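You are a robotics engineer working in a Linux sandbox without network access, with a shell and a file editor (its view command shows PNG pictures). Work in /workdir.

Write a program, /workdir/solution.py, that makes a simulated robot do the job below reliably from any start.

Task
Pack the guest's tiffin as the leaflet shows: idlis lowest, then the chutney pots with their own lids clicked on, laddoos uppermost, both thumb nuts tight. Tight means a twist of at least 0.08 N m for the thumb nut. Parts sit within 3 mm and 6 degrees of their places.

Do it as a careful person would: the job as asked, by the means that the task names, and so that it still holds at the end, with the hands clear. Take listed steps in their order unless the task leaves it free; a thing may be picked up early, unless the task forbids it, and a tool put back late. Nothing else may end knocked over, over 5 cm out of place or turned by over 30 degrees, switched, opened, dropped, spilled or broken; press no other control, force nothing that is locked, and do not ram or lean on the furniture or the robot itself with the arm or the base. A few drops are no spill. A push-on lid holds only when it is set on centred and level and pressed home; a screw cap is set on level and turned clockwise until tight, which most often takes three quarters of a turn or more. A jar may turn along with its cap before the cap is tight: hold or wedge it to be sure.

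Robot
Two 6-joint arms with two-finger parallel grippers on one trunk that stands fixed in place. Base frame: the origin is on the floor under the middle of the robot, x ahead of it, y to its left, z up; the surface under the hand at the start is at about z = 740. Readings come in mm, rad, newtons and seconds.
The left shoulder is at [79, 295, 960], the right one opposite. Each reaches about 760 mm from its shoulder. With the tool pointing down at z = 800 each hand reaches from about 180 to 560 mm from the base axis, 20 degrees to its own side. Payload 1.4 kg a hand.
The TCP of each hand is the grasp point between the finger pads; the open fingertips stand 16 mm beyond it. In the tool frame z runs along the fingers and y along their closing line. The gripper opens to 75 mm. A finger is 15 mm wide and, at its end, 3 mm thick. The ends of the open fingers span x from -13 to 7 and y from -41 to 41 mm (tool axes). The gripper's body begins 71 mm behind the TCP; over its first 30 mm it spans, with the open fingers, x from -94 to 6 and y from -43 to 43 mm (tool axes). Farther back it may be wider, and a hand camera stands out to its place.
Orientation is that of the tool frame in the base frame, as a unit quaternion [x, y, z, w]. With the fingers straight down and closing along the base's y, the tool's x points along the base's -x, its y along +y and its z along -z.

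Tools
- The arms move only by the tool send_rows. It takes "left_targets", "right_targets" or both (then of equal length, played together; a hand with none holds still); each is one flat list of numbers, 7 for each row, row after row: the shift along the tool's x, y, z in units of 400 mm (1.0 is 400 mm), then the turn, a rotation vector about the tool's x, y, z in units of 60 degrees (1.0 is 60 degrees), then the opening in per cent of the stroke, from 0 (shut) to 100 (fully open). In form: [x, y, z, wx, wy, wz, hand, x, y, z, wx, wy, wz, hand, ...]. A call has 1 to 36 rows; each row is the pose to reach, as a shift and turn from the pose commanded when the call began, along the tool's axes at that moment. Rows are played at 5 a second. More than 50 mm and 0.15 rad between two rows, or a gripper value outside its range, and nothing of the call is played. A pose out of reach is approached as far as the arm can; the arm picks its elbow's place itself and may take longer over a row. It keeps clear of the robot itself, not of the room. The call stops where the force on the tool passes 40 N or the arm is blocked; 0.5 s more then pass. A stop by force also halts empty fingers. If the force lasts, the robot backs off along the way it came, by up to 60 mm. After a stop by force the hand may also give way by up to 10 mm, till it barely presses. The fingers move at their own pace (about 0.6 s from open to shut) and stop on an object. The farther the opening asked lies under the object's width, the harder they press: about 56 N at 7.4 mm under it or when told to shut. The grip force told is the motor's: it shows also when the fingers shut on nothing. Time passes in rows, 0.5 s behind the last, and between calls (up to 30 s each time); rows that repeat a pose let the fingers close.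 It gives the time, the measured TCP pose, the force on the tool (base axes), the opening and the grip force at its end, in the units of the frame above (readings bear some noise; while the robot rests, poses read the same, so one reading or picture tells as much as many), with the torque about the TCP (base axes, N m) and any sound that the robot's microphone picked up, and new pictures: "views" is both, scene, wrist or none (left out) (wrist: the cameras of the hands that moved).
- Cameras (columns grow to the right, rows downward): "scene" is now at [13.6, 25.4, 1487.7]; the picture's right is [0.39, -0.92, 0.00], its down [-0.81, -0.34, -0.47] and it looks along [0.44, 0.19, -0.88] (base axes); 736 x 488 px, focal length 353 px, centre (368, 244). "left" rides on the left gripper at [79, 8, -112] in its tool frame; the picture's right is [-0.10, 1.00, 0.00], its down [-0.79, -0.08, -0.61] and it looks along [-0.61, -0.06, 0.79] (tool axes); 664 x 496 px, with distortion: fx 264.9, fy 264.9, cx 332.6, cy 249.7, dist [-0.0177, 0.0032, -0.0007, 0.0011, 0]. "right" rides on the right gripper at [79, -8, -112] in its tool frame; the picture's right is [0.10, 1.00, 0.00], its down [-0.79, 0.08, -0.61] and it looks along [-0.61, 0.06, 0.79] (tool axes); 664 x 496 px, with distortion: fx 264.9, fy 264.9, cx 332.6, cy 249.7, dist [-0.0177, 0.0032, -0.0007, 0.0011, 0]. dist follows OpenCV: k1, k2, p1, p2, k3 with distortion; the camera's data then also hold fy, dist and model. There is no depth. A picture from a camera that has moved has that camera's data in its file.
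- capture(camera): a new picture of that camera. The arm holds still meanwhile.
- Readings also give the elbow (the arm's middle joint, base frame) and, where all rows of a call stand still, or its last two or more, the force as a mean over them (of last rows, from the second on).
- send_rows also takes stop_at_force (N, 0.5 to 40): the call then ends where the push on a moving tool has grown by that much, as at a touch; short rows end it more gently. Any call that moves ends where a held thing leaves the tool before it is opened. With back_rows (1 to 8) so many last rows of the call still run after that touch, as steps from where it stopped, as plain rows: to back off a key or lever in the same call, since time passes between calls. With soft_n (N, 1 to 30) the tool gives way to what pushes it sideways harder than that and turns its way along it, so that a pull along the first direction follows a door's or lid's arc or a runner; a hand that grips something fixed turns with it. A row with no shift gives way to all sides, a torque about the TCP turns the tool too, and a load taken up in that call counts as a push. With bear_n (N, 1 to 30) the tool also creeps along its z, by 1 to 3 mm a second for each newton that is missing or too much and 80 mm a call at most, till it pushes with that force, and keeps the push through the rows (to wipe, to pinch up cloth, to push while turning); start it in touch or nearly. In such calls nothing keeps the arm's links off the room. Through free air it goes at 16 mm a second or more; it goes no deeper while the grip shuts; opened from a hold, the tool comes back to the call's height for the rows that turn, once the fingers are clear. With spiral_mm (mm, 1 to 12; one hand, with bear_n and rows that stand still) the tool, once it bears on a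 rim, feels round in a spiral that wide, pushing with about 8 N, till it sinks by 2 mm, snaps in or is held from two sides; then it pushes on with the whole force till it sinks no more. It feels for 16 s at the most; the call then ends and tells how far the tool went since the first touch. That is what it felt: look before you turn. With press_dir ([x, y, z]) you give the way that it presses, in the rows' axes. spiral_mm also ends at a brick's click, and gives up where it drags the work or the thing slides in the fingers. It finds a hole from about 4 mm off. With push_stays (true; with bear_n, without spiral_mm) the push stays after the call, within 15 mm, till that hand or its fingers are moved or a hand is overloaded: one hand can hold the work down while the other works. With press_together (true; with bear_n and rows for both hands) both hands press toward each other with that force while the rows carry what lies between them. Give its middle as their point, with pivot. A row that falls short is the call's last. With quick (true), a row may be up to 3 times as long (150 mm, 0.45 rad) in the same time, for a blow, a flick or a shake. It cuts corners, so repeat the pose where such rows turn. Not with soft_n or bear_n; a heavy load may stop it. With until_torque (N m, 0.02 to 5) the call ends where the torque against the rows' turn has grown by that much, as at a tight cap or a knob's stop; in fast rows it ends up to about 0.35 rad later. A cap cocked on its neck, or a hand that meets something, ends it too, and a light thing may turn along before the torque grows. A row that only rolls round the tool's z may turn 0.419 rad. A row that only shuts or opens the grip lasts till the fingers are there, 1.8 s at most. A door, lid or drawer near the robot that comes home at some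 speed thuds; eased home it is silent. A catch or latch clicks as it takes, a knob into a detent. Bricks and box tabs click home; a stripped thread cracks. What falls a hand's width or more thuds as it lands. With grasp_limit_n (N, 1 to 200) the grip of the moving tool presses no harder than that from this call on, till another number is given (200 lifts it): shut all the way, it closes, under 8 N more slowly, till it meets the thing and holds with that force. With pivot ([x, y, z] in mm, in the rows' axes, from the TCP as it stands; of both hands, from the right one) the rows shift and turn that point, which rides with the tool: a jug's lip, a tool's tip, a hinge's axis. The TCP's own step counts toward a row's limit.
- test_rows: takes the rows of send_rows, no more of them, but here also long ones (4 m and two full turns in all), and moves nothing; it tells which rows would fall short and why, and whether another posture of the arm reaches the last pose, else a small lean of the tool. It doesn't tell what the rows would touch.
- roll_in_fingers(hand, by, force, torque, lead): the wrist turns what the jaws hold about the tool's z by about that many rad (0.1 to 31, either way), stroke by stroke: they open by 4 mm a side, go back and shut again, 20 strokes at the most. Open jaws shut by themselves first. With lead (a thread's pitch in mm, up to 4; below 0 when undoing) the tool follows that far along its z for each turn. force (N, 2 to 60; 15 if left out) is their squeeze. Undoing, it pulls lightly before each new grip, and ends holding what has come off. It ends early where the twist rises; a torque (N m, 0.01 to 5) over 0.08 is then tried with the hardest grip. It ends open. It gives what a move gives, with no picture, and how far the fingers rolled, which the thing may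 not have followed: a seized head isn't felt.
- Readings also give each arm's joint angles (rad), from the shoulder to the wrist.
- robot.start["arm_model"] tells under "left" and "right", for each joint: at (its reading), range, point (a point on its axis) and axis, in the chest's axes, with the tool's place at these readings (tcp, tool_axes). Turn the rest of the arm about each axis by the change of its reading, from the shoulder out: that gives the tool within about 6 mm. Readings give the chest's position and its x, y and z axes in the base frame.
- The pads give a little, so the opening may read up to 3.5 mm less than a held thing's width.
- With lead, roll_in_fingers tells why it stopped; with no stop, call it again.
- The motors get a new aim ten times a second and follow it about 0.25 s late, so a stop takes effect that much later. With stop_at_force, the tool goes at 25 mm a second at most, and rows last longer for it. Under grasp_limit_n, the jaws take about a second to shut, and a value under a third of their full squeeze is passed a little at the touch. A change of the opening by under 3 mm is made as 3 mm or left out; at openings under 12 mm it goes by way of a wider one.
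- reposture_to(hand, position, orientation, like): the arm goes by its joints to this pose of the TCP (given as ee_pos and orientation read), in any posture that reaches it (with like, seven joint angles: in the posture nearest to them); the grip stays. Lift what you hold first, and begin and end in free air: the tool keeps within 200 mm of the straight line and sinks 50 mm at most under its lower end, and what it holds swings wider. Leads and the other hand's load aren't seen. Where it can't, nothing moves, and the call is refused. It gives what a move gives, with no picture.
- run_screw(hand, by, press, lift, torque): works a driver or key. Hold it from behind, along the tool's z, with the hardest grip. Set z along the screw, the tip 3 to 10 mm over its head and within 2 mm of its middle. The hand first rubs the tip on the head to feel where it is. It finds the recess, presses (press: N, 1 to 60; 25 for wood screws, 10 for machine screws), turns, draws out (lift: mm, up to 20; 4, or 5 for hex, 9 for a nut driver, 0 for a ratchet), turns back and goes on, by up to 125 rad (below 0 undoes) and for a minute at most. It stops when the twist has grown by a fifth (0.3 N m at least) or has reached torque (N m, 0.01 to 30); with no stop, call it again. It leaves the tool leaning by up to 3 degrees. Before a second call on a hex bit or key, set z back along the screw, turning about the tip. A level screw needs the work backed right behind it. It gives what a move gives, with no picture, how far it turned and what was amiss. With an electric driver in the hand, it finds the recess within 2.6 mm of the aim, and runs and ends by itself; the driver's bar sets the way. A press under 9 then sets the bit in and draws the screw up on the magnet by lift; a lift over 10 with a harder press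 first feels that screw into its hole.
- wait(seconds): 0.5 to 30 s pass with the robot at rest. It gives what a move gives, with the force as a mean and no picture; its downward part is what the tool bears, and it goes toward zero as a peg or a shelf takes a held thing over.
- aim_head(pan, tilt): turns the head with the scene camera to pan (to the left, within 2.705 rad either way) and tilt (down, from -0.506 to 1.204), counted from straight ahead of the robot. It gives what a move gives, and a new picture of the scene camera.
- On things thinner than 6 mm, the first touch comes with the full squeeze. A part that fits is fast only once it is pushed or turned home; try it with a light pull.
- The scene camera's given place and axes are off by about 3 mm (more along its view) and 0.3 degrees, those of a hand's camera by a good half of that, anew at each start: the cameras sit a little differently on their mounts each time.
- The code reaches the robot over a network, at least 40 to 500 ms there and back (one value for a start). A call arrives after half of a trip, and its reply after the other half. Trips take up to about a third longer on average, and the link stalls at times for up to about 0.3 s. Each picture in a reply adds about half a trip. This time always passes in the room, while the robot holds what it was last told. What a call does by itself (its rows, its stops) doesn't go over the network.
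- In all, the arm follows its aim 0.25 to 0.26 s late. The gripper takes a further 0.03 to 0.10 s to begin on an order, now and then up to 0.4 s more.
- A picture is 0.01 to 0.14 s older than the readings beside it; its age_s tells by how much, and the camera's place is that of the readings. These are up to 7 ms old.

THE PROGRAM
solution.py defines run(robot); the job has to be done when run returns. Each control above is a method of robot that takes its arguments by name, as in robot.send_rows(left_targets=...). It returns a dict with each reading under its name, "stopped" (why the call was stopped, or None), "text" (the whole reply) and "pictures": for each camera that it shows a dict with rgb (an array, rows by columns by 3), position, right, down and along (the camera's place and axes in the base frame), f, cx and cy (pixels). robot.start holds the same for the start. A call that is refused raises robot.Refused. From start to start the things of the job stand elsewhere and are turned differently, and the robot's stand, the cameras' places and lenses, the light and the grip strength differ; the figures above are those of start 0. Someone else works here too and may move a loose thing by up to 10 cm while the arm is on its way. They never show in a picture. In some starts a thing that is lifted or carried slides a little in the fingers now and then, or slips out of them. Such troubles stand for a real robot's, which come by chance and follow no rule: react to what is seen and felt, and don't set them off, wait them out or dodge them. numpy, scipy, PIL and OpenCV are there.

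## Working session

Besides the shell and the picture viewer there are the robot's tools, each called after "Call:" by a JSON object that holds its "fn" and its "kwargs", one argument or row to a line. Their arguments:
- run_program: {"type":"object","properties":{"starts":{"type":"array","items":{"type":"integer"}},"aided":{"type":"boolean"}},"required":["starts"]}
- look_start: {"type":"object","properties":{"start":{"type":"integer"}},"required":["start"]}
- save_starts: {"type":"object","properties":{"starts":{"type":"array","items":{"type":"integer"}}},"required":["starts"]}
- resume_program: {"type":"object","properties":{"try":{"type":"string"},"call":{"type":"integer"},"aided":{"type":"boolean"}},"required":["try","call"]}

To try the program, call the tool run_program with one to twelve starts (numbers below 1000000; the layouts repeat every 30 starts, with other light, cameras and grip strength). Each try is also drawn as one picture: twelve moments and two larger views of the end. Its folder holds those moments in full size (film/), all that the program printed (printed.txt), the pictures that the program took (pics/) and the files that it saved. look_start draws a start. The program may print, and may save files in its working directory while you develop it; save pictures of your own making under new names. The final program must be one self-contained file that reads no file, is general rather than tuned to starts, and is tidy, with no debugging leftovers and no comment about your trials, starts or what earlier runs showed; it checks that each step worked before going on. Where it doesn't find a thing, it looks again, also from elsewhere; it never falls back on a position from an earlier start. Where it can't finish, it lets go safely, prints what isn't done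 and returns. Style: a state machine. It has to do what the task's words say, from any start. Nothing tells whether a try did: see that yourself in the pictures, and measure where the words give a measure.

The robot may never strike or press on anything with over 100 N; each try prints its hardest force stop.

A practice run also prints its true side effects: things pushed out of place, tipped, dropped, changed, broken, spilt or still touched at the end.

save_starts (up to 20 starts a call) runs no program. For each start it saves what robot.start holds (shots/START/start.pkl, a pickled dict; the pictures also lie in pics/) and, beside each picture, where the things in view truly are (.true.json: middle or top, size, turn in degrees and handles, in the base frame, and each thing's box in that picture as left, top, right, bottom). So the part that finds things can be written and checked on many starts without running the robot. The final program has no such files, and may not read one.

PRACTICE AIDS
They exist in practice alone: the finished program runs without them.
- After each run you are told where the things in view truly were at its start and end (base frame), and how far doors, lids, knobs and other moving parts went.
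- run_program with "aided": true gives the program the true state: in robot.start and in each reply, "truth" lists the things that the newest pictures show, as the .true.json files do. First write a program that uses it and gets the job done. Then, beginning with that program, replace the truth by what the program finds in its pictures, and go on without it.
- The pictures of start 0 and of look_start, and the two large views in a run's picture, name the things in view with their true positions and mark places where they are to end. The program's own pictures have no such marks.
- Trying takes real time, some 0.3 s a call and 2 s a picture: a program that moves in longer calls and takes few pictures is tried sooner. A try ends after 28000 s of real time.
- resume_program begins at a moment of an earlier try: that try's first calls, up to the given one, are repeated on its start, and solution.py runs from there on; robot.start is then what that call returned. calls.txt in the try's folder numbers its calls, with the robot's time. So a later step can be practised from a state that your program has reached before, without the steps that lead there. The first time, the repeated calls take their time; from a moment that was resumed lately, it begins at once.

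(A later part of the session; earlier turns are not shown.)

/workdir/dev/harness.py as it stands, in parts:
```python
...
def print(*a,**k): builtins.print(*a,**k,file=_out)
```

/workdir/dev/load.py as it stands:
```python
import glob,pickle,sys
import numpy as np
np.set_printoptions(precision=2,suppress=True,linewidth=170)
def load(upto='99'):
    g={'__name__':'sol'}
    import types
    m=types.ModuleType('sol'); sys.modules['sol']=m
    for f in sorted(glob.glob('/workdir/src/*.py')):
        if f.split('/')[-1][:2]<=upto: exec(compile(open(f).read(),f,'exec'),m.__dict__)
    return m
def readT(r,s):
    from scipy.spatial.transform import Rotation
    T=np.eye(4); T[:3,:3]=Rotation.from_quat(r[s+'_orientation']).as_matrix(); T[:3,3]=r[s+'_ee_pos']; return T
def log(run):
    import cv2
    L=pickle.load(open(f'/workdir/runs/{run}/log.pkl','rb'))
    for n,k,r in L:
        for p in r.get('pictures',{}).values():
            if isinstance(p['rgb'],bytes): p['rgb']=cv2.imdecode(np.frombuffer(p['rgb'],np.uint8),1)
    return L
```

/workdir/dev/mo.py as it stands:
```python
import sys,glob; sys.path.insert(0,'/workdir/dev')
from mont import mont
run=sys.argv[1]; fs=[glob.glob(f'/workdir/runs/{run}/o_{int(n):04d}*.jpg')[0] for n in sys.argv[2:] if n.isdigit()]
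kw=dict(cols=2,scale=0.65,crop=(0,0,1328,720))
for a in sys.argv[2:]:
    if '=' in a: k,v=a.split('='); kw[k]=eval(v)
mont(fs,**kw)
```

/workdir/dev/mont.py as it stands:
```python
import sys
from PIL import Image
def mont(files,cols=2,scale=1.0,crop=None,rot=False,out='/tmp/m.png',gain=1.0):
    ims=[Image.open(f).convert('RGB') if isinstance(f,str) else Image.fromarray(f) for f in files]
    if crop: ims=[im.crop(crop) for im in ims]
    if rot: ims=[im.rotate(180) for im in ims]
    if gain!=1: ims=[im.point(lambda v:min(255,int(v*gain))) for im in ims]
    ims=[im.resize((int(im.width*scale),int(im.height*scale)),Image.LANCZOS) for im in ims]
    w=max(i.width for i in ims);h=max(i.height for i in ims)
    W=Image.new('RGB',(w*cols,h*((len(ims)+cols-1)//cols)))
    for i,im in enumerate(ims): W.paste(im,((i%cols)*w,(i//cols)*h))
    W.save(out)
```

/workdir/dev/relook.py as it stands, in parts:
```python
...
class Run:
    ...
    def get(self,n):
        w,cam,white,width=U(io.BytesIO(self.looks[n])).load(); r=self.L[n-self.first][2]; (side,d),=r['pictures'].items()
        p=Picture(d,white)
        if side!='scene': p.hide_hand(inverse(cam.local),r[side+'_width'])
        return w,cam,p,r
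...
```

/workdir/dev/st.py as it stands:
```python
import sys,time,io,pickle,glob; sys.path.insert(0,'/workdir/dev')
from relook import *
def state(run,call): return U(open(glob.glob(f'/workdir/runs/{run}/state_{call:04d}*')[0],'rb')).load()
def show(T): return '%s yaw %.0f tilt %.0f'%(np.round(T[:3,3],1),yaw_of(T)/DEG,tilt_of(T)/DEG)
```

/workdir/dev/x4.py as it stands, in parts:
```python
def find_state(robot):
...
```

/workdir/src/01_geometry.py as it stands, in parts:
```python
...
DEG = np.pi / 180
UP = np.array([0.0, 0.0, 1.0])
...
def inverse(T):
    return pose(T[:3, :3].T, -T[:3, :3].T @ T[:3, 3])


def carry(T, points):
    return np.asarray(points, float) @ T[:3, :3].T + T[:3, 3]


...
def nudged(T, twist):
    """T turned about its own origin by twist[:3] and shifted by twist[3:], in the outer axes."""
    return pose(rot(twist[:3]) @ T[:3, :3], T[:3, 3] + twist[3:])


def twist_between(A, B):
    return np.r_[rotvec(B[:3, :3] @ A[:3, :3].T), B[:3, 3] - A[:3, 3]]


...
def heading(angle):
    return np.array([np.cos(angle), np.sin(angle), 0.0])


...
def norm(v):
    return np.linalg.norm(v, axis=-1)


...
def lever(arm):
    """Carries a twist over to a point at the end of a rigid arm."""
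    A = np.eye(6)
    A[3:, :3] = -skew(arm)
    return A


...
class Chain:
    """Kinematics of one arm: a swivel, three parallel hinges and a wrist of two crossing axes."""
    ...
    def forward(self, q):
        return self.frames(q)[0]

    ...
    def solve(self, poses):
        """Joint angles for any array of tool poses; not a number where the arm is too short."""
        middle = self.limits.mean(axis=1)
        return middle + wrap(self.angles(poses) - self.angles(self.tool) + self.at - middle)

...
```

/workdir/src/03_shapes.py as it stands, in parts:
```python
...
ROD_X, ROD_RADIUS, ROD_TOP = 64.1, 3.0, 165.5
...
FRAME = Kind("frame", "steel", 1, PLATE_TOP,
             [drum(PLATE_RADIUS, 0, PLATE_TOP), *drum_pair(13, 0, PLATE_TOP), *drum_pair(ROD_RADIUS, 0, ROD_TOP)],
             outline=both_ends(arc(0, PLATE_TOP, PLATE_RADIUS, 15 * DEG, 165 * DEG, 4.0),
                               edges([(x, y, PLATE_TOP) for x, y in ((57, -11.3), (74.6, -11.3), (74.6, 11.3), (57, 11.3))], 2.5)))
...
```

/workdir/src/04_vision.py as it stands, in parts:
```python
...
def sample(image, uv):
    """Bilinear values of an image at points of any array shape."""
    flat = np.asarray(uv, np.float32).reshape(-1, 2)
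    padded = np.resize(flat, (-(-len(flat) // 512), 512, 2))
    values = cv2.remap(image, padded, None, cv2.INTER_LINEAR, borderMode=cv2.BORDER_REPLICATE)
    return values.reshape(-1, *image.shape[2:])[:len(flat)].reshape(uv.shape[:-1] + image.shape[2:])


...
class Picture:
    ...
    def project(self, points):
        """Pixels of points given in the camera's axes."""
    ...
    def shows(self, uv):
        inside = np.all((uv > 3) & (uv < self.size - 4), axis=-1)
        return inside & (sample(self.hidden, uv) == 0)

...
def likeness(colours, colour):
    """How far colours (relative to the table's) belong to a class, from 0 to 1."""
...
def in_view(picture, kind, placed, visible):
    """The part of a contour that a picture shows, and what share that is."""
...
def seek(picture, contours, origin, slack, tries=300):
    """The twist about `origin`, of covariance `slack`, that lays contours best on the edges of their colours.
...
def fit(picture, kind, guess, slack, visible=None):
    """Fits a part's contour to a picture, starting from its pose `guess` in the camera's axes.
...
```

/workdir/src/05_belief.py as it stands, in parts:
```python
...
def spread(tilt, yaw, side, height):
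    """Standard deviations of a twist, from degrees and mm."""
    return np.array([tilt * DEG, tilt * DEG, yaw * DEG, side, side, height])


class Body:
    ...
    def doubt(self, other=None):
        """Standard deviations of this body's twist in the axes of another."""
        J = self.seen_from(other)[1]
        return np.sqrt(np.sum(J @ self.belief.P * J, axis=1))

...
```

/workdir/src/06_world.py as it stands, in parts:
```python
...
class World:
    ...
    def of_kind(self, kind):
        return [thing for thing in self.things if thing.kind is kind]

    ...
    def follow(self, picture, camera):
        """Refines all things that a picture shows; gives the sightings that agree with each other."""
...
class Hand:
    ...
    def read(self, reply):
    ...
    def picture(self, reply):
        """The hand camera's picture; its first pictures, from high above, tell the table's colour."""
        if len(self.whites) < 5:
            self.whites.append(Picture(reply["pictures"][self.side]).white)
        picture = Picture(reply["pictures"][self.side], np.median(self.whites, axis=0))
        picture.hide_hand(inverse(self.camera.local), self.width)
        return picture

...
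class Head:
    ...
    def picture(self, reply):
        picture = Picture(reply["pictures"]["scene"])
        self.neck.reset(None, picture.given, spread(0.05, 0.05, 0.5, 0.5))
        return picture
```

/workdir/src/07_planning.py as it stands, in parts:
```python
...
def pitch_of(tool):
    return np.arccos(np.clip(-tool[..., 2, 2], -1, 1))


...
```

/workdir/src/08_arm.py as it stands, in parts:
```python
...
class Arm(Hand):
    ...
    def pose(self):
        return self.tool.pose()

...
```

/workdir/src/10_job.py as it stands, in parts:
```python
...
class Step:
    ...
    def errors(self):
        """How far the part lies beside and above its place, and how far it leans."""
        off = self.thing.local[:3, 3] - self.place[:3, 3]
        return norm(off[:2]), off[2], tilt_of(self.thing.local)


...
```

```bash
cd /workdir && cat > dev/sing.py <<'E'
import sys; sys.path.insert(0,'/workdir/dev')
from st import *
run,src,side=sys.argv[1:4]
job=state(src,25); L=log(run); arm=[a for a in job.arms if a.side==side][0]; w=job.world; ch=arm.chain
things=[t for t in w.things]; err=np.eye(4); rows=[]
def locate(p,T):
    for it,sc in enumerate((1,0.3,0.1)):
        cont=[]
        for t in things:
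            P=inverse(T)@t.pose()
            if P[2,3]<60 or norm(P[:3,3])>650: continue
            pts,_,nn,seen=in_view(p,t.kind,P,None); some=slice(None,None,1+len(pts)//24)
            if seen>0.5: cont.append((t.kind.colour,carry(P,pts[some]),nn[some]))
        tw=seek(p,cont,np.zeros(3),np.diag(spread(1.5,1.0,5,5)**2)*sc**2,300); T=T@inverse(nudged(np.eye(4),tw))
    S=[(t,fit(p,t.kind,inverse(T)@t.pose(),np.diag(spread(.3,.3,1.5,1.5)**2))) for t in things if norm((inverse(T)@t.pose())[:3,3])<650]
    S=[(t,s) for t,s in S if s and s.support>0.6]
    for it in range(3):
        if len(S)<3: break
        H=[];m=[]
        for t,s in S:
            P=inverse(T)@t.pose(); H.append(s.root@lever(P[:3,3])); m.append(s.pull-s.root@twist_between(s.placed,P))
        tw=np.linalg.lstsq(np.vstack(H),np.concatenate(m),rcond=None)[0]; T=T@inverse(nudged(np.eye(4),tw))
    return len(S),T
last=np.zeros(6)
for n,(name,kw,r) in enumerate(L):
    if name!='send_rows' or side not in r.get('pictures',{}): continue
    arm.read(r); p=arm.picture(r); q=np.array(r[side+'_joint angles'])[Chain.MOVING]; est=arm.pose()
    def cam(d): return est@inverse(ch.forward(q))@ch.forward(q+d)@arm.camera.local
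    def rough(d):
        T=cam(d); uv=p.project(carry(inverse(T),[t.pose()[:3,3]+t.kind.face*UP for t in things])); c=sample(p.colours,uv); sh=p.shows(uv)
        return sum(likeness(c[i],t.kind.colour)*sh[i] for i,t in enumerate(things))
    best=max((locate(p,cam(d)) for d in (last,np.zeros(6))),key=lambda x:x[0])
    if best[0]<7:
        ds=[np.array([0,a,b,c,0,0])*DEG for b in np.arange(-20,21,2) for a in np.arange(-0.6*b-3,-0.6*b+3.1,1.5) for c in [-a-b+e for e in np.arange(-14,15,1.5)]]
        ds.sort(key=lambda d:-rough(d)); best=max([best]+[locate(p,cam(d)) for d in ds[:15:3]],key=lambda x:x[0])
    tool=best[1]@inverse(arm.camera.local); tw=twist_between(est,tool); out=heading(np.arctan2(tool[1,3]-ch.base[1],tool[0,3]-ch.base[0]))
    last=ch.solve(ch.forward(q)@inverse(est)@tool)-q
    if np.isnan(last).any(): last=np.zeros(6)
    print(n,'t %.1f rows %d n %d  bend %.2f truebend %.2f | true-est radial %5.1f z %5.1f pitch %5.1f | F %.0f'%(r['clock'],len(kw[side+'_targets'])//7,best[0],q[2]-.24,ch.solve(tool)[2]-.24,tw[3:]@out,tw[5],tw[:3]@np.cross(out,UP)/DEG,np.array(r[side+'_ft_force'])@out),flush=True)
E
export OMP_NUM_THREADS=1; timeout 570 python3 dev/sing.py 022_start7 021_start7 left > /tmp/s1.txt 2>&1 & timeout 570 python3 dev/sing.py 023_start0 021_start0 right > /tmp/s2.txt 2>&1; wait; cat /tmp/s1.txt; echo; cat /tmp/s2.txt
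```

```text
2 t 76.3 rows 1 n 16  bend 1.19 truebend 1.30 | true-est radial   0.2 z  -0.2 pitch   0.1 | F 1
3 t 77.7 rows 2 n 16  bend 1.29 truebend 1.38 | true-est radial   0.4 z   0.2 pitch   0.1 | F 7
4 t 78.5 rows 1 n 16  bend 1.30 truebend 1.38 | true-est radial   0.0 z   0.3 pitch   0.1 | F 2
5 t 79.8 rows 3 n 16  bend 1.10 truebend 1.22 | true-est radial  -0.1 z  -0.1 pitch   0.2 | F -6
6 t 80.6 rows 1 n 16  bend 1.10 truebend 1.22 | true-est radial   0.0 z  -0.0 pitch   0.2 | F -2
7 t 81.4 rows 1 n 16  bend 1.10 truebend 1.22 | true-est radial   0.0 z  -0.1 pitch   0.2 | F -2
8 t 82.6 rows 3 n 16  bend 0.91 truebend 1.05 | true-est radial   0.3 z  -0.2 pitch   0.1 | F -9
9 t 83.5 rows 1 n 16  bend 0.91 truebend 1.05 | true-est radial   0.5 z  -0.1 pitch   0.1 | F -3
10 t 84.3 rows 1 n 16  bend 0.91 truebend 1.05 | true-est radial   0.4 z  -0.1 pitch   0.1 | F -2
11 t 85.5 rows 3 n 15  bend 0.76 truebend 0.93 | true-est radial   0.4 z  -0.6 pitch   0.2 | F -12
12 t 86.3 rows 1 n 15  bend 0.76 truebend 0.93 | true-est radial   0.5 z  -0.8 pitch   0.1 | F -3
13 t 87.2 rows 1 n 15  bend 0.76 truebend 0.93 | true-est radial   0.5 z  -0.8 pitch   0.1 | F -3
14 t 88.4 rows 3 n 14  bend 0.61 truebend 0.82 | true-est radial   0.2 z  -1.4 pitch   0.1 | F -3
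15 t 89.2 rows 1 n 14  bend 0.61 truebend 0.81 | true-est radial   0.3 z  -1.5 pitch   0.2 | F -2
16 t 90.0 rows 1 n 14  bend 0.61 truebend 0.82 | true-est radial   0.2 z  -1.5 pitch   0.2 | F -1
17 t 91.2 rows 3 n 14  bend 0.50 truebend 0.75 | true-est radial  -1.0 z  -1.5 pitch   0.1 | F -15
18 t 92.0 rows 1 n 14  bend 0.50 truebend 0.75 | true-est radial  -0.6 z  -1.9 pitch   0.0 | F -2
19 t 92.9 rows 1 n 14  bend 0.50 truebend 0.75 | true-est radial  -0.6 z  -1.9 pitch   0.0 | F -3
20 t 94.1 rows 3 n 14  bend 0.42 truebend 0.71 | true-est radial  -1.4 z  -2.3 pitch   0.1 | F -5
21 t 94.9 rows 1 n 14  bend 0.42 truebend 0.71 | true-est radial  -1.5 z  -2.3 pitch   0.1 | F -2
22 t 95.7 rows 1 n 14  bend 0.42 truebend 0.71 | true-est radial  -1.4 z  -2.3 pitch   0.1 | F -2
23 t 97.0 rows 3 n 14  bend 0.42 truebend 0.71 | true-est radial  -1.6 z  -2.6 pitch   0.1 | F -2
24 t 97.8 rows 1 n 14  bend 0.42 truebend 0.71 | true-est radial  -1.6 z  -2.6 pitch   0.1 | F -2
25 t 98.6 rows 1 n 14  bend 0.42 truebend 0.72 | true-est radial  -1.6 z  -2.6 pitch   0.1 | F -2
26 t 99.7 rows 3 n 14  bend 0.40 truebend 0.70 | true-est radial  -1.8 z  -2.5 pitch  -0.0 | F 14
27 t 100.5 rows 1 n 14  bend 0.40 truebend 0.71 | true-est radial  -2.1 z  -2.6 pitch   0.1 | F -1
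28 t 101.4 rows 1 n 14  bend 0.40 truebend 0.71 | true-est radial  -2.0 z  -2.7 pitch   0.1 | F -1
29 t 102.6 rows 3 n 14  bend 0.92 truebend 1.14 | true-est radial -16.2 z -21.8 pitch  -4.2 | F 2
30 t 103.4 rows 1 n 15  bend 0.94 truebend 1.09 | true-est radial  -1.6 z  -2.9 pitch  -0.3 | F -7
31 t 104.2 rows 1 n 15  bend 0.93 truebend 1.07 | true-est radial   0.4 z  -0.6 pitch   0.0 | F -6
32 t 105.0 rows 1 n 14  bend 0.93 truebend 1.07 | true-est radial   0.6 z  -0.5 pitch   0.0 | F -6
33 t 105.8 rows 1 n 15  bend 0.93 truebend 1.07 | true-est radial   1.0 z  -0.3 pitch  -0.0 | F -6
34 t 107.0 rows 3 n 15  bend 0.41 truebend 0.63 | true-est radial   9.2 z  17.8 pitch   3.8 | F -4
35 t 107.9 rows 1 n 14  bend 0.40 truebend 0.68 | true-est radial   0.5 z  -0.2 pitch   0.5 | F 9
36 t 108.7 rows 1 n 14  bend 0.40 truebend 0.70 | true-est radial  -1.0 z  -2.6 pitch  -0.0 | F 9
37 t 109.5 rows 1 n 14  bend 0.40 truebend 0.69 | true-est radial  -1.0 z  -2.7 pitch  -0.0 | F 9
38 t 110.3 rows 1 n 14  bend 0.40 truebend 0.69 | true-est radial  -1.0 z  -2.2 pitch   0.1 | F 9
39 t 115.0 rows 20 n 15  bend 0.91 truebend 1.05 | true-est radial   0.7 z  -0.7 pitch   0.0 | F 6
40 t 115.8 rows 1 n 15  bend 0.91 truebend 1.05 | true-est radial   0.7 z  -0.6 pitch   0.0 | F 3
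41 t 116.6 rows 1 n 15  bend 0.91 truebend 1.05 | true-est radial   0.7 z  -0.6 pitch   0.0 | F 3
42 t 121.2 rows 20 n 15  bend 0.38 truebend 0.70 | true-est radial  -2.1 z  -2.6 pitch   0.1 | F -11
43 t 122.1 rows 1 n 15  bend 0.39 truebend 0.70 | true-est radial  -2.0 z  -2.7 pitch   0.1 | F -1
44 t 122.9 rows 1 n 15  bend 0.39 truebend 0.70 | true-est radial  -1.9 z  -2.7 pitch   0.1 | F -1
45 t 124.1 rows 3 n 14  bend 0.63 truebend 0.86 | true-est radial  -4.8 z  -8.3 pitch  -1.4 | F 2
46 t 124.9 rows 1 n 14  bend 0.64 truebend 0.85 | true-est radial  -0.4 z  -1.5 pitch  -0.0 | F -7
47 t 125.8 rows 1 n 14  bend 0.64 truebend 0.85 | true-est radial  -0.5 z  -1.3 pitch   0.0 | F -7
48 t 126.5 rows 1 n 14  bend 0.64 truebend 0.85 | true-est radial  -0.5 z  -1.5 pitch  -0.0 | F -7
49 t 127.8 rows 3 n 17  bend 1.32 truebend 1.44 | true-est radial  -5.4 z  -8.7 pitch  -1.8 | F 6
50 t 128.6 rows 1 n 16  bend 1.33 truebend 1.42 | true-est radial   0.2 z   0.0 pitch   0.1 | F -4
51 t 129.4 rows 1 n 16  bend 1.33 truebend 1.42 | true-est radial   0.4 z   0.1 pitch   0.1 | F -4
52 t 130.3 rows 1 n 16  bend 1.33 truebend 1.42 | true-est radial   0.5 z   0.3 pitch   0.1 | F -5

55 t 155.3 rows 1 n 14  bend 1.35 truebend 1.30 | true-est radial  -2.8 z   5.2 pitch   0.1 | F -2
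56 t 157.3 rows 2 n 15  bend 1.31 truebend 1.25 | true-est radial  -2.0 z   5.4 pitch   0.0 | F -8
57 t 158.4 rows 1 n 15  bend 1.31 truebend 1.25 | true-est radial  -2.0 z   5.4 pitch   0.0 | F -1
58 t 159.8 rows 3 n 13  bend 1.11 truebend 1.06 | true-est radial  -3.9 z   6.1 pitch   0.5 | F -6
59 t 160.8 rows 1 n 13  bend 1.11 truebend 1.06 | true-est radial  -3.9 z   6.1 pitch   0.5 | F -3
60 t 161.8 rows 1 n 13  bend 1.11 truebend 1.06 | true-est radial  -3.7 z   6.1 pitch   0.5 | F -3
61 t 163.3 rows 3 n 12  bend 0.92 truebend 0.86 | true-est radial  -5.3 z   8.0 pitch   0.7 | F -8
62 t 164.4 rows 1 n 12  bend 0.92 truebend 0.86 | true-est radial  -5.2 z   8.1 pitch   0.7 | F -3
63 t 165.5 rows 1 n 12  bend 0.92 truebend 0.86 | true-est radial  -5.3 z   7.8 pitch   0.7 | F -3
64 t 166.9 rows 3 n 13  bend 0.77 truebend 0.68 | true-est radial  -5.0 z   8.4 pitch   0.6 | F -13
65 t 167.9 rows 1 n 13  bend 0.77 truebend 0.68 | true-est radial  -4.8 z   8.4 pitch   0.6 | F -3
66 t 168.9 rows 1 n 13  bend 0.77 truebend 0.68 | true-est radial  -4.8 z   8.4 pitch   0.6 | F -3
67 t 170.4 rows 3 n 13  bend 0.62 truebend 0.44 | true-est radial  -2.3 z   9.4 pitch   0.1 | F -9
68 t 171.5 rows 1 n 13  bend 0.62 truebend 0.44 | true-est radial  -2.3 z   9.2 pitch  -0.0 | F -4
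69 t 172.5 rows 1 n 13  bend 0.62 truebend 0.44 | true-est radial  -2.2 z   9.2 pitch  -0.0 | F -3
70 t 173.9 rows 3 n 13  bend 0.52 truebend 0.29 | true-est radial  -2.4 z   8.9 pitch   0.2 | F -6
71 t 175.0 rows 1 n 14  bend 0.52 truebend 0.33 | true-est radial  -3.2 z   8.3 pitch   0.4 | F -4
72 t 176.0 rows 1 n 14  bend 0.52 truebend 0.34 | true-est radial  -3.3 z   8.4 pitch   0.5 | F -4
73 t 177.4 rows 3 n 11  bend 0.43 truebend 0.09 | true-est radial  -3.9 z  13.6 pitch   0.8 | F -12
74 t 178.5 rows 1 n 11  bend 0.43 truebend 0.08 | true-est radial  -3.9 z  13.3 pitch   0.6 | F -5
75 t 179.5 rows 1 n 11  bend 0.43 truebend 0.07 | true-est radial  -3.8 z  13.4 pitch   0.6 | F -4
76 t 180.9 rows 3 n 11  bend 0.41 truebend 0.05 | true-est radial  -4.4 z  13.4 pitch   0.7 | F -2
77 t 181.9 rows 1 n 11  bend 0.41 truebend 0.05 | true-est radial  -4.3 z  13.3 pitch   0.7 | F -3
78 t 182.9 rows 1 n 11  bend 0.41 truebend 0.02 | true-est radial  -4.2 z  13.2 pitch   0.7 | F -3
79 t 184.3 rows 3 n 12  bend 0.45 truebend 0.24 | true-est radial  -3.9 z   9.6 pitch   0.7 | F 14
80 t 185.3 rows 1 n 13  bend 0.45 truebend 0.22 | true-est radial  -3.4 z   9.6 pitch   0.6 | F 3
81 t 186.3 rows 1 n 13  bend 0.45 truebend 0.23 | true-est radial  -3.5 z   9.7 pitch   0.6 | F 4
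82 t 187.8 rows 3 n 13  bend 0.85 truebend 0.77 | true-est radial  -3.2 z   7.7 pitch   0.9 | F 9
83 t 188.8 rows 1 n 13  bend 0.84 truebend 0.77 | true-est radial  -4.5 z   6.4 pitch   0.5 | F 7
84 t 189.9 rows 1 n 13  bend 0.85 truebend 0.77 | true-est radial  -4.5 z   6.2 pitch   0.5 | F 5
85 t 190.9 rows 1 n 13  bend 0.85 truebend 0.78 | true-est radial  -4.7 z   6.1 pitch   0.5 | F 5
86 t 191.9 rows 1 n 13  bend 0.85 truebend 0.77 | true-est radial  -4.7 z   6.1 pitch   0.5 | F 5
87 t 193.3 rows 3 n 13  bend 0.59 truebend 0.44 | true-est radial  -2.8 z   8.4 pitch   0.6 | F 5
88 t 194.4 rows 1 n 14  bend 0.59 truebend 0.44 | true-est radial  -2.3 z   8.0 pitch   0.7 | F -3
89 t 195.4 rows 1 n 13  bend 0.59 truebend 0.45 | true-est radial  -2.6 z   8.4 pitch   0.8 | F -3
90 t 196.4 rows 1 n 14  bend 0.59 truebend 0.44 | true-est radial  -2.1 z   7.9 pitch   0.7 | F -2
91 t 197.5 rows 1 n 13  bend 0.59 truebend 0.44 | true-est radial  -2.5 z   8.4 pitch   0.8 | F -3
92 t 202.3 rows 20 n 13  bend 0.88 truebend 0.81 | true-est radial  -3.9 z   5.7 pitch   0.5 | F 3
93 t 203.3 rows 1 n 13  bend 0.88 truebend 0.81 | true-est radial  -4.0 z   5.6 pitch   0.5 | F 3
94 t 204.4 rows 1 n 13  bend 0.88 truebend 0.81 | true-est radial  -4.1 z   5.7 pitch   0.5 | F 3
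95 t 208.6 rows 20 n 14  bend 0.54 truebend 0.37 | true-est radial  -1.9 z   7.3 pitch   0.7 | F 0
96 t 209.6 rows 1 n 13  bend 0.54 truebend 0.32 | true-est radial  -1.1 z   8.1 pitch   0.5 | F 0
97 t 210.7 rows 1 n 14  bend 0.54 truebend 0.36 | true-est radial  -1.8 z   7.4 pitch   0.7 | F 1
98 t 212.1 rows 3 n 14  bend 0.60 truebend 0.48 | true-est radial  -3.2 z   7.2 pitch   0.8 | F 4
99 t 213.1 rows 1 n 14  bend 0.60 truebend 0.49 | true-est radial  -3.3 z   7.2 pitch   0.8 | F 2
100 t 214.1 rows 1 n 14  bend 0.60 truebend 0.49 | true-est radial  -3.4 z   7.2 pitch   0.8 | F 3
101 t 215.2 rows 1 n 14  bend 0.60 truebend 0.49 | true-est radial  -3.5 z   7.3 pitch   0.8 | F 3
102 t 216.6 rows 3 n 14  bend 1.28 truebend 1.22 | true-est radial  -1.2 z   3.7 pitch  -0.1 | F 7
103 t 217.7 rows 1 n 14  bend 1.28 truebend 1.22 | true-est radial  -1.3 z   3.7 pitch   0.0 | F 1
104 t 218.7 rows 1 n 14  bend 1.28 truebend 1.22 | true-est radial  -1.4 z   3.6 pitch   0.1 | F 2
105 t 219.7 rows 1 n 14  bend 1.28 truebend 1.22 | true-est radial  -1.4 z   3.8 pitch   0.1 | F 1
```

```bash
cd /workdir && cat > /tmp/a.py <<'E'
import sys; sys.path.insert(0,'/workdir/dev')
from st import *
job=state('021_start0',25); L=log('023_start0'); arm=job.arms[1]; w=job.world
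print(arm.linkage.errors[:12]/DEG,arm.linkage.errors[12:], arm.camera.local[:3,3])
for n in (55,57,60,63,66,69,72,75,86,105):
    r=L[n][2]; arm.read(r); p=arm.picture(r); b=arm.pose(); d=arm.tool.doubt()
    f=w.follow(p,arm.camera); print(n,r['right_joint angles'],'doubt',d[3:],len(f),'moved',twist_between(b,arm.pose())[3:],[t.kind.name for t in w.things if t.doubted])
print(arm.linkage.errors[:12]/DEG,arm.linkage.errors[12:], arm.camera.local[:3,3])
E
OMP_NUM_THREADS=1 timeout 500 python3 /tmp/a.py; grep look runs/021_start0/out.txt | head -10; cat runs/023_start0/out.txt | head -30
```

```text
[-0.06  0.26  0.46  3.13 -0.97 -1.38  0.31  1.04  0.02  0.12  0.04 -1.13] [ 1.6  -0.41 -1.4 ] [  79.56   -6.57 -112.56]
55 [0.452, 0.126, 0.0, 1.592, 1.187, 1.585, 0.038] doubt [1.43 1.57 0.62] 18 moved [0.06 0.01 0.17] []
57 [0.438, 0.166, 0.0, 1.55, 1.244, 1.573, 0.002] doubt [1.41 1.55 0.55] 19 moved [ 0.11 -0.12  0.12] []
60 [0.436, 0.321, 0.0, 1.351, 1.283, 1.571, 0.0] doubt [1.38 1.59 0.55] 17 moved [ 0.42 -0.19 -0.06] []
63 [0.436, 0.459, 0.0, 1.161, 1.337, 1.571, 0.0] doubt [1.36 1.64 0.55] 16 moved [ 0.32 -0.31  0.1 ] []
66 [0.436, 0.557, 0.0, 1.009, 1.389, 1.571, 0.0] doubt [1.35 1.67 0.53] 17 moved [ 0.15 -0.31  0.14] []
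69 [0.436, 0.649, 0.0, 0.862, 1.443, 1.571, 0.0] doubt [1.34 1.69 0.53] 16 moved [ 0.04 -0.19  0.15] []
72 [0.436, 0.71, 0.0, 0.759, 1.463, 1.573, 0.0] doubt [1.33 1.72 0.52] 16 moved [ 0.31 -0.08  0.1 ] []
75 [0.436, 0.757, 0.0, 0.674, 1.454, 1.573, 0.0] doubt [1.32 1.75 0.52] 13 moved [ 0.72  0.27 -0.03] []
86 [0.435, 0.49, 0.0, 1.086, 1.454, 1.569, -0.002] doubt [1.37 1.63 0.54] 17 moved [-0.33 -0.38  0.05] []
105 [0.436, 0.183, 0.0, 1.517, 1.333, 1.569, 0.003] doubt [1.4  1.52 0.54] 18 moved [-0.18  0.08  0.05] []
[-0.14  0.48  0.75  2.72 -0.96 -1.43  0.24  0.71  0.04  0.12  0.04 -1.11] [ 3.12 -0.85  1.21] [  79.65   -6.57 -112.6 ]
  #6 look 14
  #8 look 5
  #10 look 14
  #12 look 13
  #14 look 17
  #17 look 10
  #19 look 4
  #21 look 5
  #23 look 14
  #25 look 13
  #27 look 15
29 left 1.3
32 left 1.1
35 left 0.9
38 left 0.75
41 left 0.6
44 left 0.5
47 left 0.4
   #48 left hand out of reach, approached as far as the arm can: row 2 (row 2: joint 4 at its end (1 is at the shoulder); short by 3.0 mm and 0.0 rad)
50 left 0.3
   #51 left hand out of reach, approached as far as the arm can: row 3 (row 3: joint 4 at its end (1 is at the shoulder); short by 4.0 mm and 0.052 rad)
53 left 0.2
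58 left 0.9
   #59 left hand out of reach, approached as far as the arm can: row 3 (row 3: joint 4 at its end (1 is at the shoulder); short by 11.0 mm and 0.0 rad)
63 left 0.3
66 left 0.9
   #67 left hand out of reach, approached as far as the arm can: row 17 (row 17: joint 4 at its end (1 is at the shoulder); short by 4.0 mm and 0.0 rad)
69 left 0.3
73 left 0.6
77 left 1.3
  #80 look 19
82 right 1.3
85 right 1.1
88 right 0.9
91 right 0.75
94 right 0.6
97 right 0.5
100 right 0.4
   #101 right hand out of reach, approached as far as the arm can: row 3 (row 3: joint 4 at its end (1 is at the shoulder); short by 4.0 mm and 0.0 rad)
103 right 0.3
```

```bash
cd /workdir && cat > /tmp/a.py <<'E'
import sys; sys.path.insert(0,'/workdir/dev')
from st import *
for run,src,i,ns in (('022_start7','021_start7',0,(17,20,23,26,34,42)),('023_start0','021_start0',1,(69,72,73,76,79,87,95))):
    job=state(src,25); L=log(run); arm=job.arms[i]
    for n in ns:
        r=L[n][2]; arm.read(r); print(n,r[arm.side+'_joint angles'],arm.chain.solve(arm.pose()).round(3),[l[:150] for l in r['text'].split('\n') if 'reach' in l])
E
OMP_NUM_THREADS=1 timeout 500 python3 /tmp/a.py
```

```text
17 [0.436, 0.721, 0.0, 0.738, 1.508, 1.567, 0.005] [0.47 0.57 0.97 1.32 1.58 0.01] []
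20 [0.438, 0.764, 0.0, 0.66, 1.543, 1.567, 0.005] [0.47 0.6  0.92 1.34 1.58 0.01] []
23 [0.436, 0.77, 0.0, 0.66, 1.529, 1.567, 0.005] [0.47 0.61 0.92 1.33 1.58 0.01] ['left hand out of reach, approached as far as the arm can: row 3 (row 3: joint 4 at its end (1 is at the shoulder); short by 4.0 mm and 0.0 rad)']
26 [0.436, 0.784, 0.0, 0.635, 1.538, 1.567, 0.0] [0.47 0.61 0.91 1.33 1.58 0.  ] ['left hand out of reach, approached as far as the arm can: row 2 (row 2: joint 4 at its end (1 is at the shoulder); short by 4.0 mm and 0.0 rad)']
34 [0.438, 0.785, 0.0, 0.648, 1.557, 1.573, 0.0] [0.47 0.62 0.92 1.35 1.58 0.  ] ['left hand out of reach, approached as far as the arm can: row 3 (row 3: joint 4 at its end (1 is at the shoulder); short by 6.0 mm and 0.0 rad)']
42 [0.436, 0.782, 0.0, 0.623, 1.531, 1.573, 0.0] [0.47 0.61 0.9  1.32 1.58 0.  ] []
69 [0.436, 0.649, 0.0, 0.862, 1.443, 1.571, 0.0] [ 0.42  0.73  0.73  1.55  1.56 -0.04] []
72 [0.436, 0.71, 0.0, 0.759, 1.463, 1.573, 0.0] [ 0.42  0.81  0.59  1.6   1.56 -0.04] []
73 [0.436, 0.757, 0.0, 0.672, 1.454, 1.573, -0.002] [ 0.42  0.89  0.42  1.62  1.56 -0.04] []
76 [0.436, 0.768, 0.0, 0.654, 1.45, 1.571, 0.0] [ 0.42  0.91  0.39  1.63  1.56 -0.04] ['right hand out of reach, approached as far as the arm can: row 3 (row 3: joint 4 at its end (1 is at the shoulder); short by 4.0 mm and 0.0 rad)']
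79 [0.44, 0.763, 0.0, 0.693, 1.456, 1.573, 0.0] [ 0.42  0.89  0.46  1.62  1.56 -0.04] ['right hand out of reach, approached as far as the arm can: row 2 (row 2: joint 4 at its end (1 is at the shoulder); short by 4.0 mm and 0.052 rad)']
87 [0.436, 0.66, 0.0, 0.829, 1.477, 1.569, -0.002] [ 0.42  0.74  0.69  1.59  1.56 -0.04] ['right hand out of reach, approached as far as the arm can: row 3 (row 3: joint 4 at its end (1 is at the shoulder); short by 19.0 mm and 0.0 rad)']
95 [0.433, 0.71, 0.0, 0.775, 1.471, 1.569, 0.002] [ 0.42  0.81  0.61  1.6   1.56 -0.03] ['right hand out of reach, approached as far as the arm can: row 17 (row 17: joint 4 at its end (1 is at the shoulder); short by 4.0 mm and 0.0 rad)']
```

```bash
cd /workdir && cat > /tmp/a.py <<'E'
import sys; sys.path.insert(0,'/workdir/dev')
from st import *
for run,ns in (('021_start0',(146,150,231,235,321)),('021_start21',(129,133,222,226,230,297,301,305)),('021_start7',(148,152,156,161,230,234)),('021_start20',(131,135,229,334))):
    R=Run(run)
    for n in ns:
        n=min(R.looks,key=lambda k:abs(k-n))
        w,cam,p,r=R.get(n); w.room=None; w.follow(p,cam); tool=cam.parent.pose(); F=w.of_kind(FRAME)[0].pose()
        out=[]
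        for x in (ROD_X,-ROD_X):
            P=carry(inverse(tool)@F,[[x,0,z] for z in (ROD_TOP,ROD_TOP-40)]); out.append(P.round(0).tolist())
        side=list(r['pictures'])[0]
        print(run,n,'pitch %.0f w %.0f z %.0f'%(pitch_of(tool)/DEG,r[side+'_width'],tool[2,3]),out,r[side+'_ft_force'])
E
OMP_NUM_THREADS=1 timeout 500 python3 /tmp/a.py; python3 dev/mo.py 021_start0 146 159 scale=0.6 "crop=(0,0,1328,992)" cols=2
```

```text
021_start0 146 pitch 7 w 38 z 852 [[[-72.0, -10.0, -49.0], [-70.0, -5.0, -10.0]], [[40.0, 51.0, -62.0], [42.0, 56.0, -22.0]]] [1.9, 0.0, 11.3]
021_start0 150 pitch 9 w 38 z 850 [[[-69.0, -8.0, -51.0], [-67.0, -2.0, -11.0]], [[42.0, 53.0, -66.0], [45.0, 58.0, -26.0]]] [-0.9, -4.3, 14.3]
021_start0 231 pitch 9 w 38 z 852 [[[-70.0, -12.0, -50.0], [-69.0, -6.0, -10.0]], [[41.0, 50.0, -63.0], [43.0, 56.0, -24.0]]] [2.7, 2.3, 10.7]
021_start0 235 pitch 9 w 38 z 851 [[[-72.0, -11.0, -50.0], [-71.0, -6.0, -11.0]], [[39.0, 50.0, -64.0], [41.0, 56.0, -25.0]]] [-0.6, -3.1, 13.5]
021_start0 319 pitch 10 w 38 z 847 [[[-67.0, -9.0, -53.0], [-65.0, -3.0, -14.0]], [[44.0, 52.0, -70.0], [47.0, 58.0, -31.0]]] [-0.7, -2.4, 16.6]
021_start21 129 pitch 7 w 38 z 854 [[[-77.0, -14.0, -49.0], [-76.0, -9.0, -9.0]], [[34.0, 49.0, -60.0], [35.0, 55.0, -20.0]]] [3.0, 0.3, 10.0]
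021_start21 133 pitch 8 w 38 z 852 [[[-77.0, -12.0, -51.0], [-76.0, -7.0, -11.0]], [[34.0, 51.0, -62.0], [35.0, 57.0, -22.0]]] [-1.1, -3.6, 12.6]
021_start21 221 pitch 41 w 38 z 788 [[[-10.0, 1.0, -146.0], [16.0, -0.0, -116.0]], [[-106.0, -21.0, -64.0], [-80.0, -22.0, -34.0]]] [-1.2, 0.6, 6.1]
021_start21 225 pitch 41 w 38 z 787 [[[-10.0, 0.0, -148.0], [16.0, -1.0, -118.0]], [[-106.0, -22.0, -65.0], [-80.0, -22.0, -35.0]]] [-3.4, 1.8, 8.7]
021_start21 229 pitch 40 w 38 z 785 [[[-11.0, -1.0, -148.0], [15.0, -2.0, -118.0]], [[-108.0, -23.0, -67.0], [-82.0, -24.0, -37.0]]] [-2.3, 0.6, 9.6]
021_start21 296 pitch 4 w 38 z 789 [[[-99.0, -18.0, -110.0], [-97.0, -18.0, -70.0]], [[21.0, 26.0, -118.0], [24.0, 26.0, -78.0]]] [1.1, -0.9, 4.7]
021_start21 300 pitch 4 w 38 z 784 [[[-99.0, -18.0, -114.0], [-97.0, -17.0, -75.0]], [[21.0, 25.0, -123.0], [24.0, 26.0, -83.0]]] [-2.7, -4.0, 7.4]
021_start21 304 pitch 4 w 38 z 784 [[[-100.0, -17.0, -115.0], [-97.0, -17.0, -75.0]], [[21.0, 26.0, -124.0], [24.0, 26.0, -84.0]]] [-3.7, -5.4, 11.4]
021_start7 148 pitch 46 w 38 z 828 [[[-110.0, -31.0, 3.0], [-81.0, -30.0, 31.0]], [[-40.0, 47.0, -71.0], [-11.0, 48.0, -44.0]]] [1.7, 0.6, 1.5]
021_start7 152 pitch 45 w 38 z 819 [[[-115.0, -36.0, -8.0], [-86.0, -36.0, 20.0]], [[-46.0, 48.0, -77.0], [-17.0, 48.0, -49.0]]] [3.2, 1.6, -0.8]
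021_start7 156 pitch 45 w 38 z 818 [[[-116.0, -36.0, -7.0], [-87.0, -37.0, 21.0]], [[-48.0, 47.0, -76.0], [-19.0, 47.0, -48.0]]] [2.7, 1.3, -0.5]
021_start7 161 pitch 48 w 38 z 787 [[[-145.0, -33.0, -16.0], [-115.0, -33.0, 10.0]], [[-72.0, 34.0, -98.0], [-42.0, 34.0, -71.0]]] [-0.2, -1.2, 2.2]
021_start7 230 pitch 10 w 38 z 843 [[[-80.0, -33.0, -50.0], [-73.0, -33.0, -10.0]], [[29.0, 31.0, -69.0], [36.0, 32.0, -29.0]]] [0.7, 1.9, 7.3]
021_start7 234 pitch 11 w 38 z 842 [[[-78.0, -33.0, -50.0], [-70.0, -33.0, -11.0]], [[31.0, 31.0, -72.0], [39.0, 32.0, -32.0]]] [-2.1, -2.8, 9.3]
021_start20 131 pitch 10 w 38 z 851 [[[-68.0, -5.0, -51.0], [-65.0, 1.0, -11.0]], [[43.0, 56.0, -67.0], [46.0, 62.0, -28.0]]] [-1.4, -3.9, 13.0]
021_start20 135 pitch 11 w 38 z 849 [[[-65.0, 1.0, -53.0], [-63.0, 8.0, -14.0]], [[46.0, 62.0, -72.0], [49.0, 69.0, -32.0]]] [-0.5, -1.2, 14.7]
021_start20 227 pitch 8 w 38 z 782 [[[-64.0, -40.0, -134.0], [-69.0, -42.0, -94.0]], [[43.0, 29.0, -118.0], [38.0, 27.0, -78.0]]] [-3.7, 1.9, 23.1]
021_start20 334 pitch 6 w 38 z 851 [[[-70.0, -13.0, -50.0], [-69.0, -9.0, -11.0]], [[41.0, 50.0, -61.0], [42.0, 54.0, -21.0]]] [-1.3, -1.9, 12.9]
```

View /tmp/m.png

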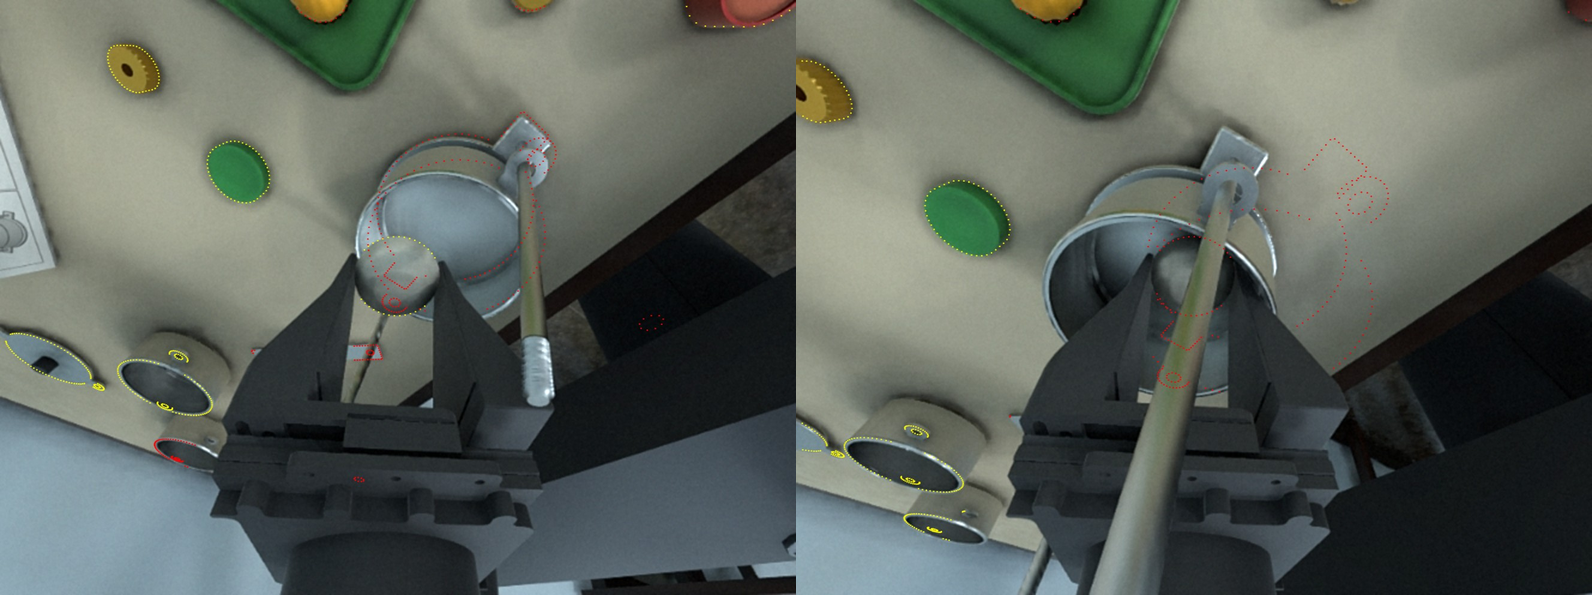

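```bash
cd /workdir && cat dev/simplan.py dev/sub.py dev/truth.py; grep -n "hand_points\|\.points()\|gap(carry\|gap_along" src/*.py | cut -c1-60 | wc -l
```

```text
import sys,time; sys.path.insert(0,'/workdir/dev')
from load import *; import load as LD; sol=LD.load('07'); from sol import *
from truth import things
NAMES={'tiffin frame':FRAME,'tiffin tin':TIN,'tiffin lid':LID,'tiffin handle':HANDLE,'small idli':IDLI,'laddoo':LADDOO,'thumb nut':NUT,'green chutney pot':POTS[0],'red chutney pot':POTS[1],'green pot lid':CAPS[0],'red pot lid':CAPS[1]}
st=pickle.load(open('shots/0/start.pkl','rb'))
def at(x,y,z,yaw=0): return pose(rot_z(yaw),[x,y,z])
for fx,fy in ((330,0),(400,0),(280,60)):
  for yaw in range(0,180,30):
    w=World(); H={s:Hand(w,st,s) for s in SIDES}; F=at(fx,fy,740,yaw*DEG)
    def put(k,T): w.things.append(Thing(w.belief,k,T))
    put(FRAME,F); out=[]; t0=time.time()
    def test(side,k,local):
        cl=Clutter(w); r=[plan_place(H[side],cl,k,F@local,inverse(f[0]))[0] for f in grasps(k)]
        r=np.array(r).reshape(-1,len(PITCHES)).min(0)
        out.append(''.join('.' if not np.isfinite(c) else str(min(9,int(c))) for c in r)); put(k,F@local)
    test('left',TIN,at(0,0,5))
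    for a in (90,210,330): test('right',IDLI,at(*26*heading(a*DEG)[:2],8))
    test('left',TIN,at(0,0,48))
    for k,y in zip(POTS,(23,-23)): test('right',k,at(0,y,51))
    for k,y in zip(CAPS,(23,-23)): test('right',k,at(0,y,72))
    test('left',TIN,at(0,0,91))
    for a in (45,135,225,315): test('right',LADDOO,at(*26.5*heading(a*DEG)[:2],94))
    test('left',LID,at(0,0,134)); test('left',HANDLE,at(0,0,150))
    print(fx,fy,yaw,' '.join(out),'%.0fs'%(time.time()-t0))
def sub(p,*pairs):
    p='/workdir/'+p; s=open(p).read()
    for a,b in pairs:
        assert s.count(a)==1,(p,a,s.count(a))
        s=s.replace(a,b)
    open(p,'w').write(s)
import json,numpy as np
def things(s):
    seen={}
    for c in ['scene','left','right']:
        d=json.load(open(f'/workdir/shots/{s}/pics/000_{c}.true.json'))
        for t in d['things']:
            seen[(t['name'],tuple(t['centre']))]=t
    return list(seen.values())
21
```

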